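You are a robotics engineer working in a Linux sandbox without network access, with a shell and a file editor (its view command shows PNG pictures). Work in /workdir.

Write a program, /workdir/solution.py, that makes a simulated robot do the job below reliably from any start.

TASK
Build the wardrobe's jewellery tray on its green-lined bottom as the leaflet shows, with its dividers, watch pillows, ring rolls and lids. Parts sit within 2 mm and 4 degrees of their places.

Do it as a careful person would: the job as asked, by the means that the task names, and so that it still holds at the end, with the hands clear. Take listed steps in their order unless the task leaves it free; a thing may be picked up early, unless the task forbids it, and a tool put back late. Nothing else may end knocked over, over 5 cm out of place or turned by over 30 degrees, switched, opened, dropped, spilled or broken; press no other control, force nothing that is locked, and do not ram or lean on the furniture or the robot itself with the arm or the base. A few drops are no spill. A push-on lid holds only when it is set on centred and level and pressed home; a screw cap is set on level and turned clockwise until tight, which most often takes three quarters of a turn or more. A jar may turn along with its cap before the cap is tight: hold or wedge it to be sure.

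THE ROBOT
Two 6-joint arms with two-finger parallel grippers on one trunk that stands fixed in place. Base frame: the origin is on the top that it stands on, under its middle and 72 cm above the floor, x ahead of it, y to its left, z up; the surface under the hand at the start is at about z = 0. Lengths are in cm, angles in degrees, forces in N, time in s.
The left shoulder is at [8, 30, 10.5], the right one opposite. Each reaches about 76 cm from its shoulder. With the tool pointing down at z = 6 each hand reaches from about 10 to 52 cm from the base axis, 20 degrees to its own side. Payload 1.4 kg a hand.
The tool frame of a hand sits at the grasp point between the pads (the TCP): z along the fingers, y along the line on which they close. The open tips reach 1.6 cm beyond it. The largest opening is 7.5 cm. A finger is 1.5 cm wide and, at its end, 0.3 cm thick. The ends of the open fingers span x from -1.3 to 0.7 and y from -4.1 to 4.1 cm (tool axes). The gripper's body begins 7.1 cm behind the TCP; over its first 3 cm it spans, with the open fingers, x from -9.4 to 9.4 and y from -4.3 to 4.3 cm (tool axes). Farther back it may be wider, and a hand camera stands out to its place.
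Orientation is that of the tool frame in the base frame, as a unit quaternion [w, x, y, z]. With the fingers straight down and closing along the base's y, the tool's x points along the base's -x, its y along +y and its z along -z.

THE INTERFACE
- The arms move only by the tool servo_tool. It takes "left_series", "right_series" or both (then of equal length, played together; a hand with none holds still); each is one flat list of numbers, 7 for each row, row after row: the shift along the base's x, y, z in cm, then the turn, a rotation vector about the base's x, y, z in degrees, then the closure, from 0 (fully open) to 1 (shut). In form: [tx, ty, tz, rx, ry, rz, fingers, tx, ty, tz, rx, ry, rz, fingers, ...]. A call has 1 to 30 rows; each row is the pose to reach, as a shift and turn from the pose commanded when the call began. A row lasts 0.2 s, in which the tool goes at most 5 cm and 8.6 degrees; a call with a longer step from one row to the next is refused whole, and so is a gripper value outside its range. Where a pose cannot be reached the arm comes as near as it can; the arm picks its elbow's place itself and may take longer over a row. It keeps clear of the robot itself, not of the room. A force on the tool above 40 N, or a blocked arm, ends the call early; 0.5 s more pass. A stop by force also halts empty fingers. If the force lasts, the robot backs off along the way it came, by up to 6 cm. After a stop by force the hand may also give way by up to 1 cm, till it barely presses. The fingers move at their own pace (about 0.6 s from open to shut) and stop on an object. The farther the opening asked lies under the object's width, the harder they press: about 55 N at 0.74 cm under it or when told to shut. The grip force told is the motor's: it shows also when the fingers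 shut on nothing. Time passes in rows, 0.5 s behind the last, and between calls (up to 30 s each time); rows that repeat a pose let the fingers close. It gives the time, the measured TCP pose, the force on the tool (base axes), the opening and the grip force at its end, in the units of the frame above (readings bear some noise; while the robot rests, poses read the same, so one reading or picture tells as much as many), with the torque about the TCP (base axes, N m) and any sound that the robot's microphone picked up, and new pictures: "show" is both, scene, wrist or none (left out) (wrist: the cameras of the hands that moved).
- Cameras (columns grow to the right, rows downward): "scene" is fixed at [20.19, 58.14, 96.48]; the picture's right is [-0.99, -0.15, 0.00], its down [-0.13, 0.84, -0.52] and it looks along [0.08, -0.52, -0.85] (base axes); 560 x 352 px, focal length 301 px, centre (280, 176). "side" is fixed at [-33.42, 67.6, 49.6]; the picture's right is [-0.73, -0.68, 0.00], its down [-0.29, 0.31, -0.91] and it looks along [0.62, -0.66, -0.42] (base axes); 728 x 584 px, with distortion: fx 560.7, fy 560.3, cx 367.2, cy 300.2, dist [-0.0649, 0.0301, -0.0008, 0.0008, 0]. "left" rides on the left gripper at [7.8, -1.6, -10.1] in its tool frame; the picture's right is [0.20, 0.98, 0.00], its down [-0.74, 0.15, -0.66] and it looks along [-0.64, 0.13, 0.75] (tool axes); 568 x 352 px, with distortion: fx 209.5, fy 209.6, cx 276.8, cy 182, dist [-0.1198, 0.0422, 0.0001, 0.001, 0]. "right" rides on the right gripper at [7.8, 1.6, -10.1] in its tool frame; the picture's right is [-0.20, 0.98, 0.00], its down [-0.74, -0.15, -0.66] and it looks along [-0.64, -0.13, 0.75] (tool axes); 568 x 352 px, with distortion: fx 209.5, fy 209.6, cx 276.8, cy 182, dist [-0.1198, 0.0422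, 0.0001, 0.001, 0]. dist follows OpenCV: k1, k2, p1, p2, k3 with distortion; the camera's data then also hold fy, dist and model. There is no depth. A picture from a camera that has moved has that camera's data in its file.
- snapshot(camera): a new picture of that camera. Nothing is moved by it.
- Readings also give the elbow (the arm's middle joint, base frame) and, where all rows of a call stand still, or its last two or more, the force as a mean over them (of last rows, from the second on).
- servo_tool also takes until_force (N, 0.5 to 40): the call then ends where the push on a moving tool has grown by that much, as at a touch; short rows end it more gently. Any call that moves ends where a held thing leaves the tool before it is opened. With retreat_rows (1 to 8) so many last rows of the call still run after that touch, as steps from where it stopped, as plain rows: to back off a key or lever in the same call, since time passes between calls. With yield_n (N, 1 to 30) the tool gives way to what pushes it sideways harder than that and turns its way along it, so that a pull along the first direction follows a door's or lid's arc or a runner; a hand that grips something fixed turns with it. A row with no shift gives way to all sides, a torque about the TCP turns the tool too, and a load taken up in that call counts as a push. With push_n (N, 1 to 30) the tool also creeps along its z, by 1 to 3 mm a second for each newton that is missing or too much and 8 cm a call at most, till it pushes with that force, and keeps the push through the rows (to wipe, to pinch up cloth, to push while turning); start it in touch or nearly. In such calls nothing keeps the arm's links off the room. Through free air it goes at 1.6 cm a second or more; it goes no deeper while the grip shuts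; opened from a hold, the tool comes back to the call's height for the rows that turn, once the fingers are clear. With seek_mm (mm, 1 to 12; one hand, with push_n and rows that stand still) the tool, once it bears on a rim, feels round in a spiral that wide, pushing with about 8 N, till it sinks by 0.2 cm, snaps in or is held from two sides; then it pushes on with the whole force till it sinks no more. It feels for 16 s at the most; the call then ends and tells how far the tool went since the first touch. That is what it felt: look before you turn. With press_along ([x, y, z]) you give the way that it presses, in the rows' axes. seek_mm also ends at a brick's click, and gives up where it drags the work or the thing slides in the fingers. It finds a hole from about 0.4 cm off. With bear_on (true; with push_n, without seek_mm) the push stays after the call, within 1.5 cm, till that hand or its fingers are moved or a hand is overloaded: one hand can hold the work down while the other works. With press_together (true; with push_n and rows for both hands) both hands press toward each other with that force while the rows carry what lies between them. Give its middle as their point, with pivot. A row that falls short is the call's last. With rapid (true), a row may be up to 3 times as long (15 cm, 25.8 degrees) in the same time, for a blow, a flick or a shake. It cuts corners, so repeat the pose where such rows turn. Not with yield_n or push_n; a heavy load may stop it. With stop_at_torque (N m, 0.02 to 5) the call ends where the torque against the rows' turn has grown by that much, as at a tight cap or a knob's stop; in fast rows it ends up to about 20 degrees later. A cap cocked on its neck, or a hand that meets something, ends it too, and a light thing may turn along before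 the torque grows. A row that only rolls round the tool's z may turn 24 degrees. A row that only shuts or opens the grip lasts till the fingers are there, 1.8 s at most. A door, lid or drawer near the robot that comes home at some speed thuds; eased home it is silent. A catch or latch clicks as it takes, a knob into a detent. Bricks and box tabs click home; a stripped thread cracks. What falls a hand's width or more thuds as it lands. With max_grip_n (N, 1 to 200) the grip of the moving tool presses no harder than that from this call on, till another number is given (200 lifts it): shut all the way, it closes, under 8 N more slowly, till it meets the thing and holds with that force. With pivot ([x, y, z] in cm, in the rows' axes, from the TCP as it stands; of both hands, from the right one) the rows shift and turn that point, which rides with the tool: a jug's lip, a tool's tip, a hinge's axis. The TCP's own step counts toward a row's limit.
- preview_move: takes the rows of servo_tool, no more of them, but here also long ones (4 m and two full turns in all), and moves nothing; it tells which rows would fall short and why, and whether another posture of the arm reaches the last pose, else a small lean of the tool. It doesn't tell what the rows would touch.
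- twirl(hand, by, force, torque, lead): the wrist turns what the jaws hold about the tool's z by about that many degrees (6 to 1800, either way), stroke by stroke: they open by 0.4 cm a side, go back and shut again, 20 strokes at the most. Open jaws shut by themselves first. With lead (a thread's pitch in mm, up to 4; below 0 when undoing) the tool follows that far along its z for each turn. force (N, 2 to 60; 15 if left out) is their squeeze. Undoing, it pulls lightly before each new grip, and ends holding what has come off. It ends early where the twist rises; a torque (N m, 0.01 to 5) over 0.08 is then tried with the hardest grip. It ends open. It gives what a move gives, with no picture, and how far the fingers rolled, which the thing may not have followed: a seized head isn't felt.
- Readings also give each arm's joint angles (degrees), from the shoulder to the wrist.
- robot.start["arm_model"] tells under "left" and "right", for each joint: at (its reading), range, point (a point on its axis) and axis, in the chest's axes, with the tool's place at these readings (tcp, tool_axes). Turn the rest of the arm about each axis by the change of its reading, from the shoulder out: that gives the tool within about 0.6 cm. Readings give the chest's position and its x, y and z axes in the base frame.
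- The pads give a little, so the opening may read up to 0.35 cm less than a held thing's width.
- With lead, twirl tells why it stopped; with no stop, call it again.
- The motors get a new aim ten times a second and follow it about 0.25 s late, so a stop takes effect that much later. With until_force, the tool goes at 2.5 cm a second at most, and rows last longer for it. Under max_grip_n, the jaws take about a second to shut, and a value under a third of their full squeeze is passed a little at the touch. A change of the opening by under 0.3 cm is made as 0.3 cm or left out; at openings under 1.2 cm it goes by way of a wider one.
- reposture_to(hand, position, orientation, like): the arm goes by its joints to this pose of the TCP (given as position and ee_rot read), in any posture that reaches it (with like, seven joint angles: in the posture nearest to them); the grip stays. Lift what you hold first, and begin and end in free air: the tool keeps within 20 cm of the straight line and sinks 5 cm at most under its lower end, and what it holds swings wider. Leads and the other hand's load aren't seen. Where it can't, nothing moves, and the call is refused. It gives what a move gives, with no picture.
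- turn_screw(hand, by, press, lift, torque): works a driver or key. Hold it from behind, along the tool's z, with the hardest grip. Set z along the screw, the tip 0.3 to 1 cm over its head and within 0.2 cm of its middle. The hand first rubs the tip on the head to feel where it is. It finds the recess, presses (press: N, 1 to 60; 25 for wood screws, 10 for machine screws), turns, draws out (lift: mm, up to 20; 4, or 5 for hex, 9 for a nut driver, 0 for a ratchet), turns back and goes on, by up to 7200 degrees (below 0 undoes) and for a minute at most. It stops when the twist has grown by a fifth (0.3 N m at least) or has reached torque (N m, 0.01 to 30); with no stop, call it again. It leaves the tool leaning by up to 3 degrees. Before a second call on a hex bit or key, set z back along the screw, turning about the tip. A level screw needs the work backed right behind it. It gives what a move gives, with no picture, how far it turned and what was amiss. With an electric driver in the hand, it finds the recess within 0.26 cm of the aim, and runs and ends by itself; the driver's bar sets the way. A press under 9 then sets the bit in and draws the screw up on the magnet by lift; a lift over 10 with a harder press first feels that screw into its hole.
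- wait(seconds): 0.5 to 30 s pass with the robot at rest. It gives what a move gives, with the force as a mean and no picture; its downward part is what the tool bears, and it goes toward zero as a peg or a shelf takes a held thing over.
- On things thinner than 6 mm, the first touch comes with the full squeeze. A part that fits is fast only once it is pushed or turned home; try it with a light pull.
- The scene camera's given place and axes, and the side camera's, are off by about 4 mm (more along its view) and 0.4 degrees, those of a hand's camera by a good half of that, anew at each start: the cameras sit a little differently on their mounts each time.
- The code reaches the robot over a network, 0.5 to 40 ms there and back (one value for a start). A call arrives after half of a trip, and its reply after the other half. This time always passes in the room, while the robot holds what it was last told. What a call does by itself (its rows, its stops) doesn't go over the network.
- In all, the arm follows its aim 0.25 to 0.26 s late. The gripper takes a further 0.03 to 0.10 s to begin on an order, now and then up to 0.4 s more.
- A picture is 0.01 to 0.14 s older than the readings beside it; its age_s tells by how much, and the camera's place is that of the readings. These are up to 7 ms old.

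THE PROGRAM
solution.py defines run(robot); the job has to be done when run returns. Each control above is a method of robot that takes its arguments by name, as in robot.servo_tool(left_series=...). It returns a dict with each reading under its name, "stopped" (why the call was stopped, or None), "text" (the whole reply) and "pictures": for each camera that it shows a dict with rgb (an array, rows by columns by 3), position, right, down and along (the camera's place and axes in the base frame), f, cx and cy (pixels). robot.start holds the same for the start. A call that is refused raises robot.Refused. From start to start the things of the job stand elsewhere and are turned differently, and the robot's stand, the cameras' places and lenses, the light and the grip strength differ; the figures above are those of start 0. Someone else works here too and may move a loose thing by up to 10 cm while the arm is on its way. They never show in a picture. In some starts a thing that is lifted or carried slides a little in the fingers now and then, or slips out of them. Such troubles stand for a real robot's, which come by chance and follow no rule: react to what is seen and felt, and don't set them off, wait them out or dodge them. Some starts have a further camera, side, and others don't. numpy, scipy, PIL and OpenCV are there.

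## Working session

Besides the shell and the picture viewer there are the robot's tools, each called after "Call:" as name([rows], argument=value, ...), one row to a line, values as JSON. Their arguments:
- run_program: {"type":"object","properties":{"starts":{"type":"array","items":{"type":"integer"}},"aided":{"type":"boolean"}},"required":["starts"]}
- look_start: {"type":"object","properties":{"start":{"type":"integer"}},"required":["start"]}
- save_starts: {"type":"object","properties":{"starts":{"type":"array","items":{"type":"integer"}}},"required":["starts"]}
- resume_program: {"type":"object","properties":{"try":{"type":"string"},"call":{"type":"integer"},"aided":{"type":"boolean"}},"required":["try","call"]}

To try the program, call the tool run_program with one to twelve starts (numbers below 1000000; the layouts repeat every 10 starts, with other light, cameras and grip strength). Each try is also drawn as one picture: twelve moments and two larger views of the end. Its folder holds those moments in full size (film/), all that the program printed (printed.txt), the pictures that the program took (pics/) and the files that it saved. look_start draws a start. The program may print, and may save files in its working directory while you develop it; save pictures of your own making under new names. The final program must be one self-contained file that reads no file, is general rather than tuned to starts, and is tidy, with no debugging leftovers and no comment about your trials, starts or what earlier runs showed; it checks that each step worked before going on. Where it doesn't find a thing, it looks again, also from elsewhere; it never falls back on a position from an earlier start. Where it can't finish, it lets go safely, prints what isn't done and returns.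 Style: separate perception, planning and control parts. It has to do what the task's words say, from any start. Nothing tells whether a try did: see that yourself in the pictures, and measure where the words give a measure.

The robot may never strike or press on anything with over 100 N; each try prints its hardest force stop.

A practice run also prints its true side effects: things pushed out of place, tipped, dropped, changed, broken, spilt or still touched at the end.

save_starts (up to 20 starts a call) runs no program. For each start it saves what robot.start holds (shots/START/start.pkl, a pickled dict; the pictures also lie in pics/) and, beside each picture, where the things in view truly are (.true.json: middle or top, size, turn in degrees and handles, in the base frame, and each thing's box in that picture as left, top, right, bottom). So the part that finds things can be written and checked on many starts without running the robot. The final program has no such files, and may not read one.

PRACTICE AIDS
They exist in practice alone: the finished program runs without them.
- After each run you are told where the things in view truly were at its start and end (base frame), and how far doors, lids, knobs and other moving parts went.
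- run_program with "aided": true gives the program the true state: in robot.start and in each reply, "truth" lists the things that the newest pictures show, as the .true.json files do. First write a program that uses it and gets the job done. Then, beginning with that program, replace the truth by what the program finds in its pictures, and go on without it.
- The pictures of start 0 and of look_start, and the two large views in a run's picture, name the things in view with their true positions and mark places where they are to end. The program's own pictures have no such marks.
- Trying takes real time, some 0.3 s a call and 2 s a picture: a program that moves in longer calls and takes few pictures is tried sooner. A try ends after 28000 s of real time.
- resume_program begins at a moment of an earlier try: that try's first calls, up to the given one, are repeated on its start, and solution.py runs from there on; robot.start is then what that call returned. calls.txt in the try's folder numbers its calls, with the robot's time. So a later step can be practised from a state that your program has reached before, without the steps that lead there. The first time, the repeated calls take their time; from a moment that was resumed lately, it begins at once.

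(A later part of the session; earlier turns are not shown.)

View /workdir/tmp/a.png

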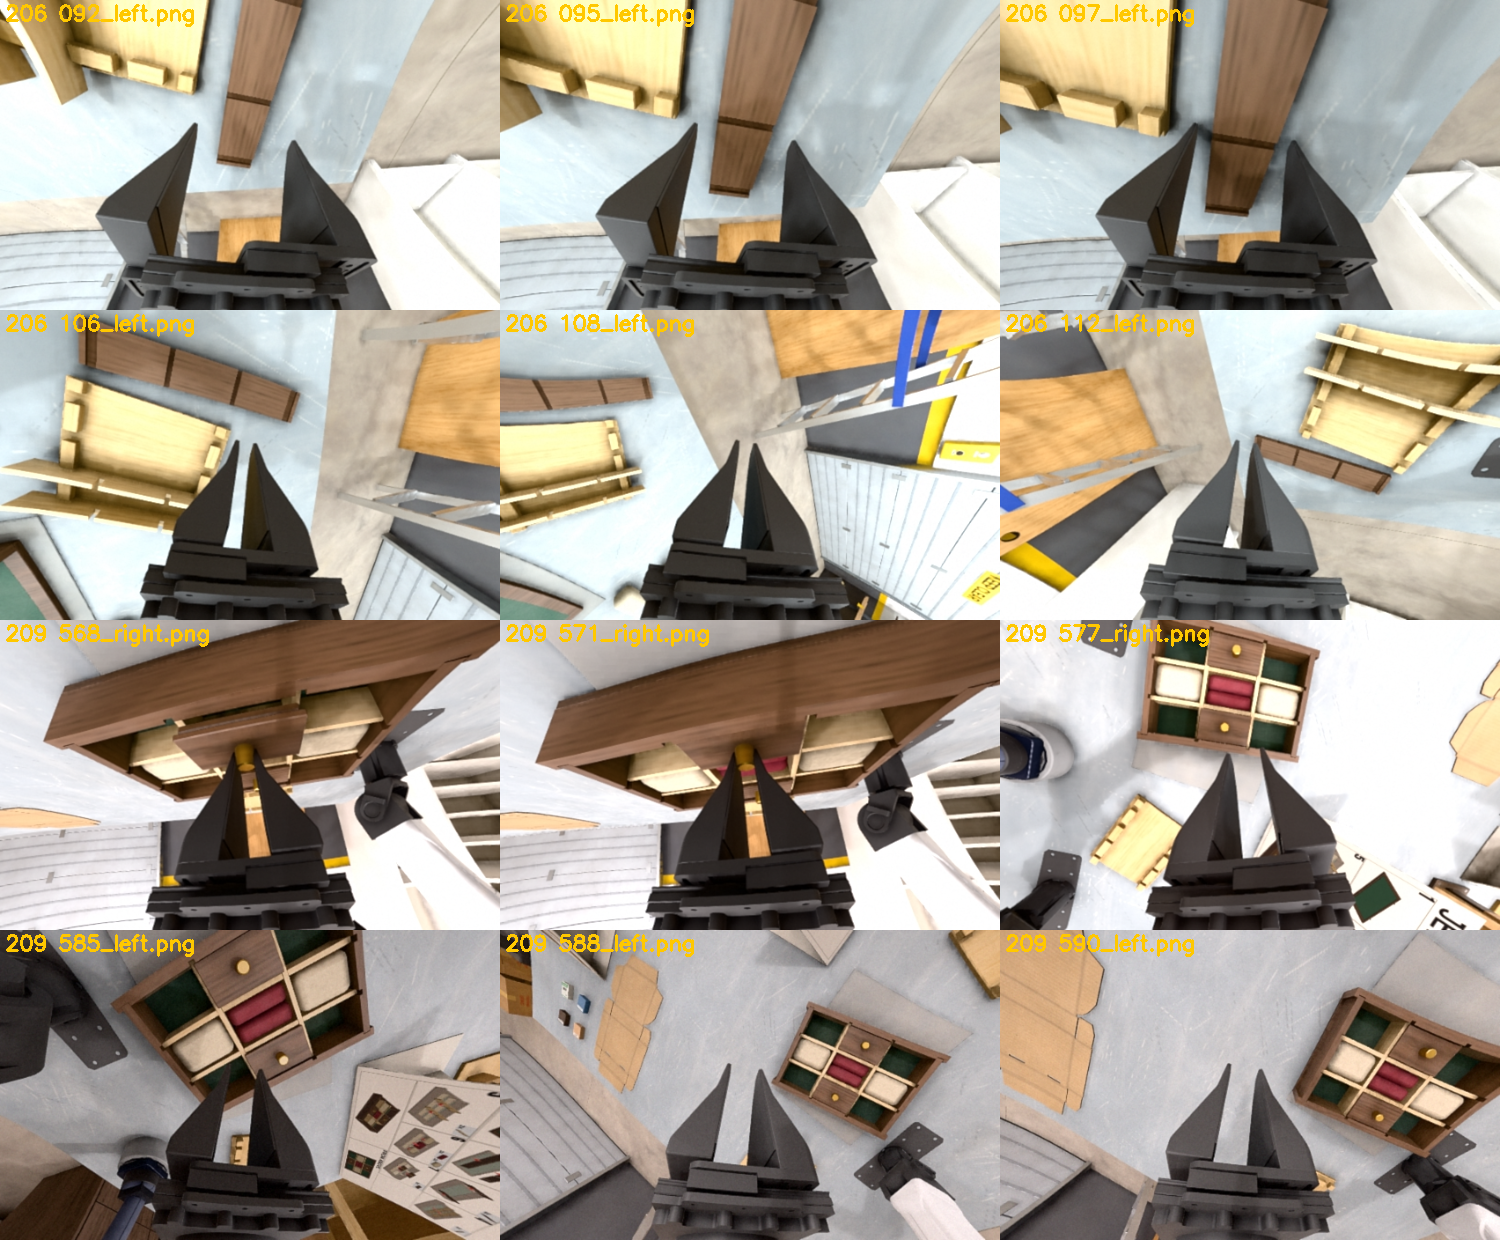

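```bash
cd /workdir && cmp solution.py tmp/solution_057.py && echo identical && python -c "import ast;ast.parse(open('solution.py').read());print('parses')" && wc -l solution.py && grep -nE "open\(|pickle|truth|imread|np\.load" solution.py | head
```

```text
identical
parses
2920 solution.py
1865:    def is_open(self):
2057:                        if not Route(planner, None, kind, [place], 9).is_open()), None)
2876:        elif route.is_open():
```

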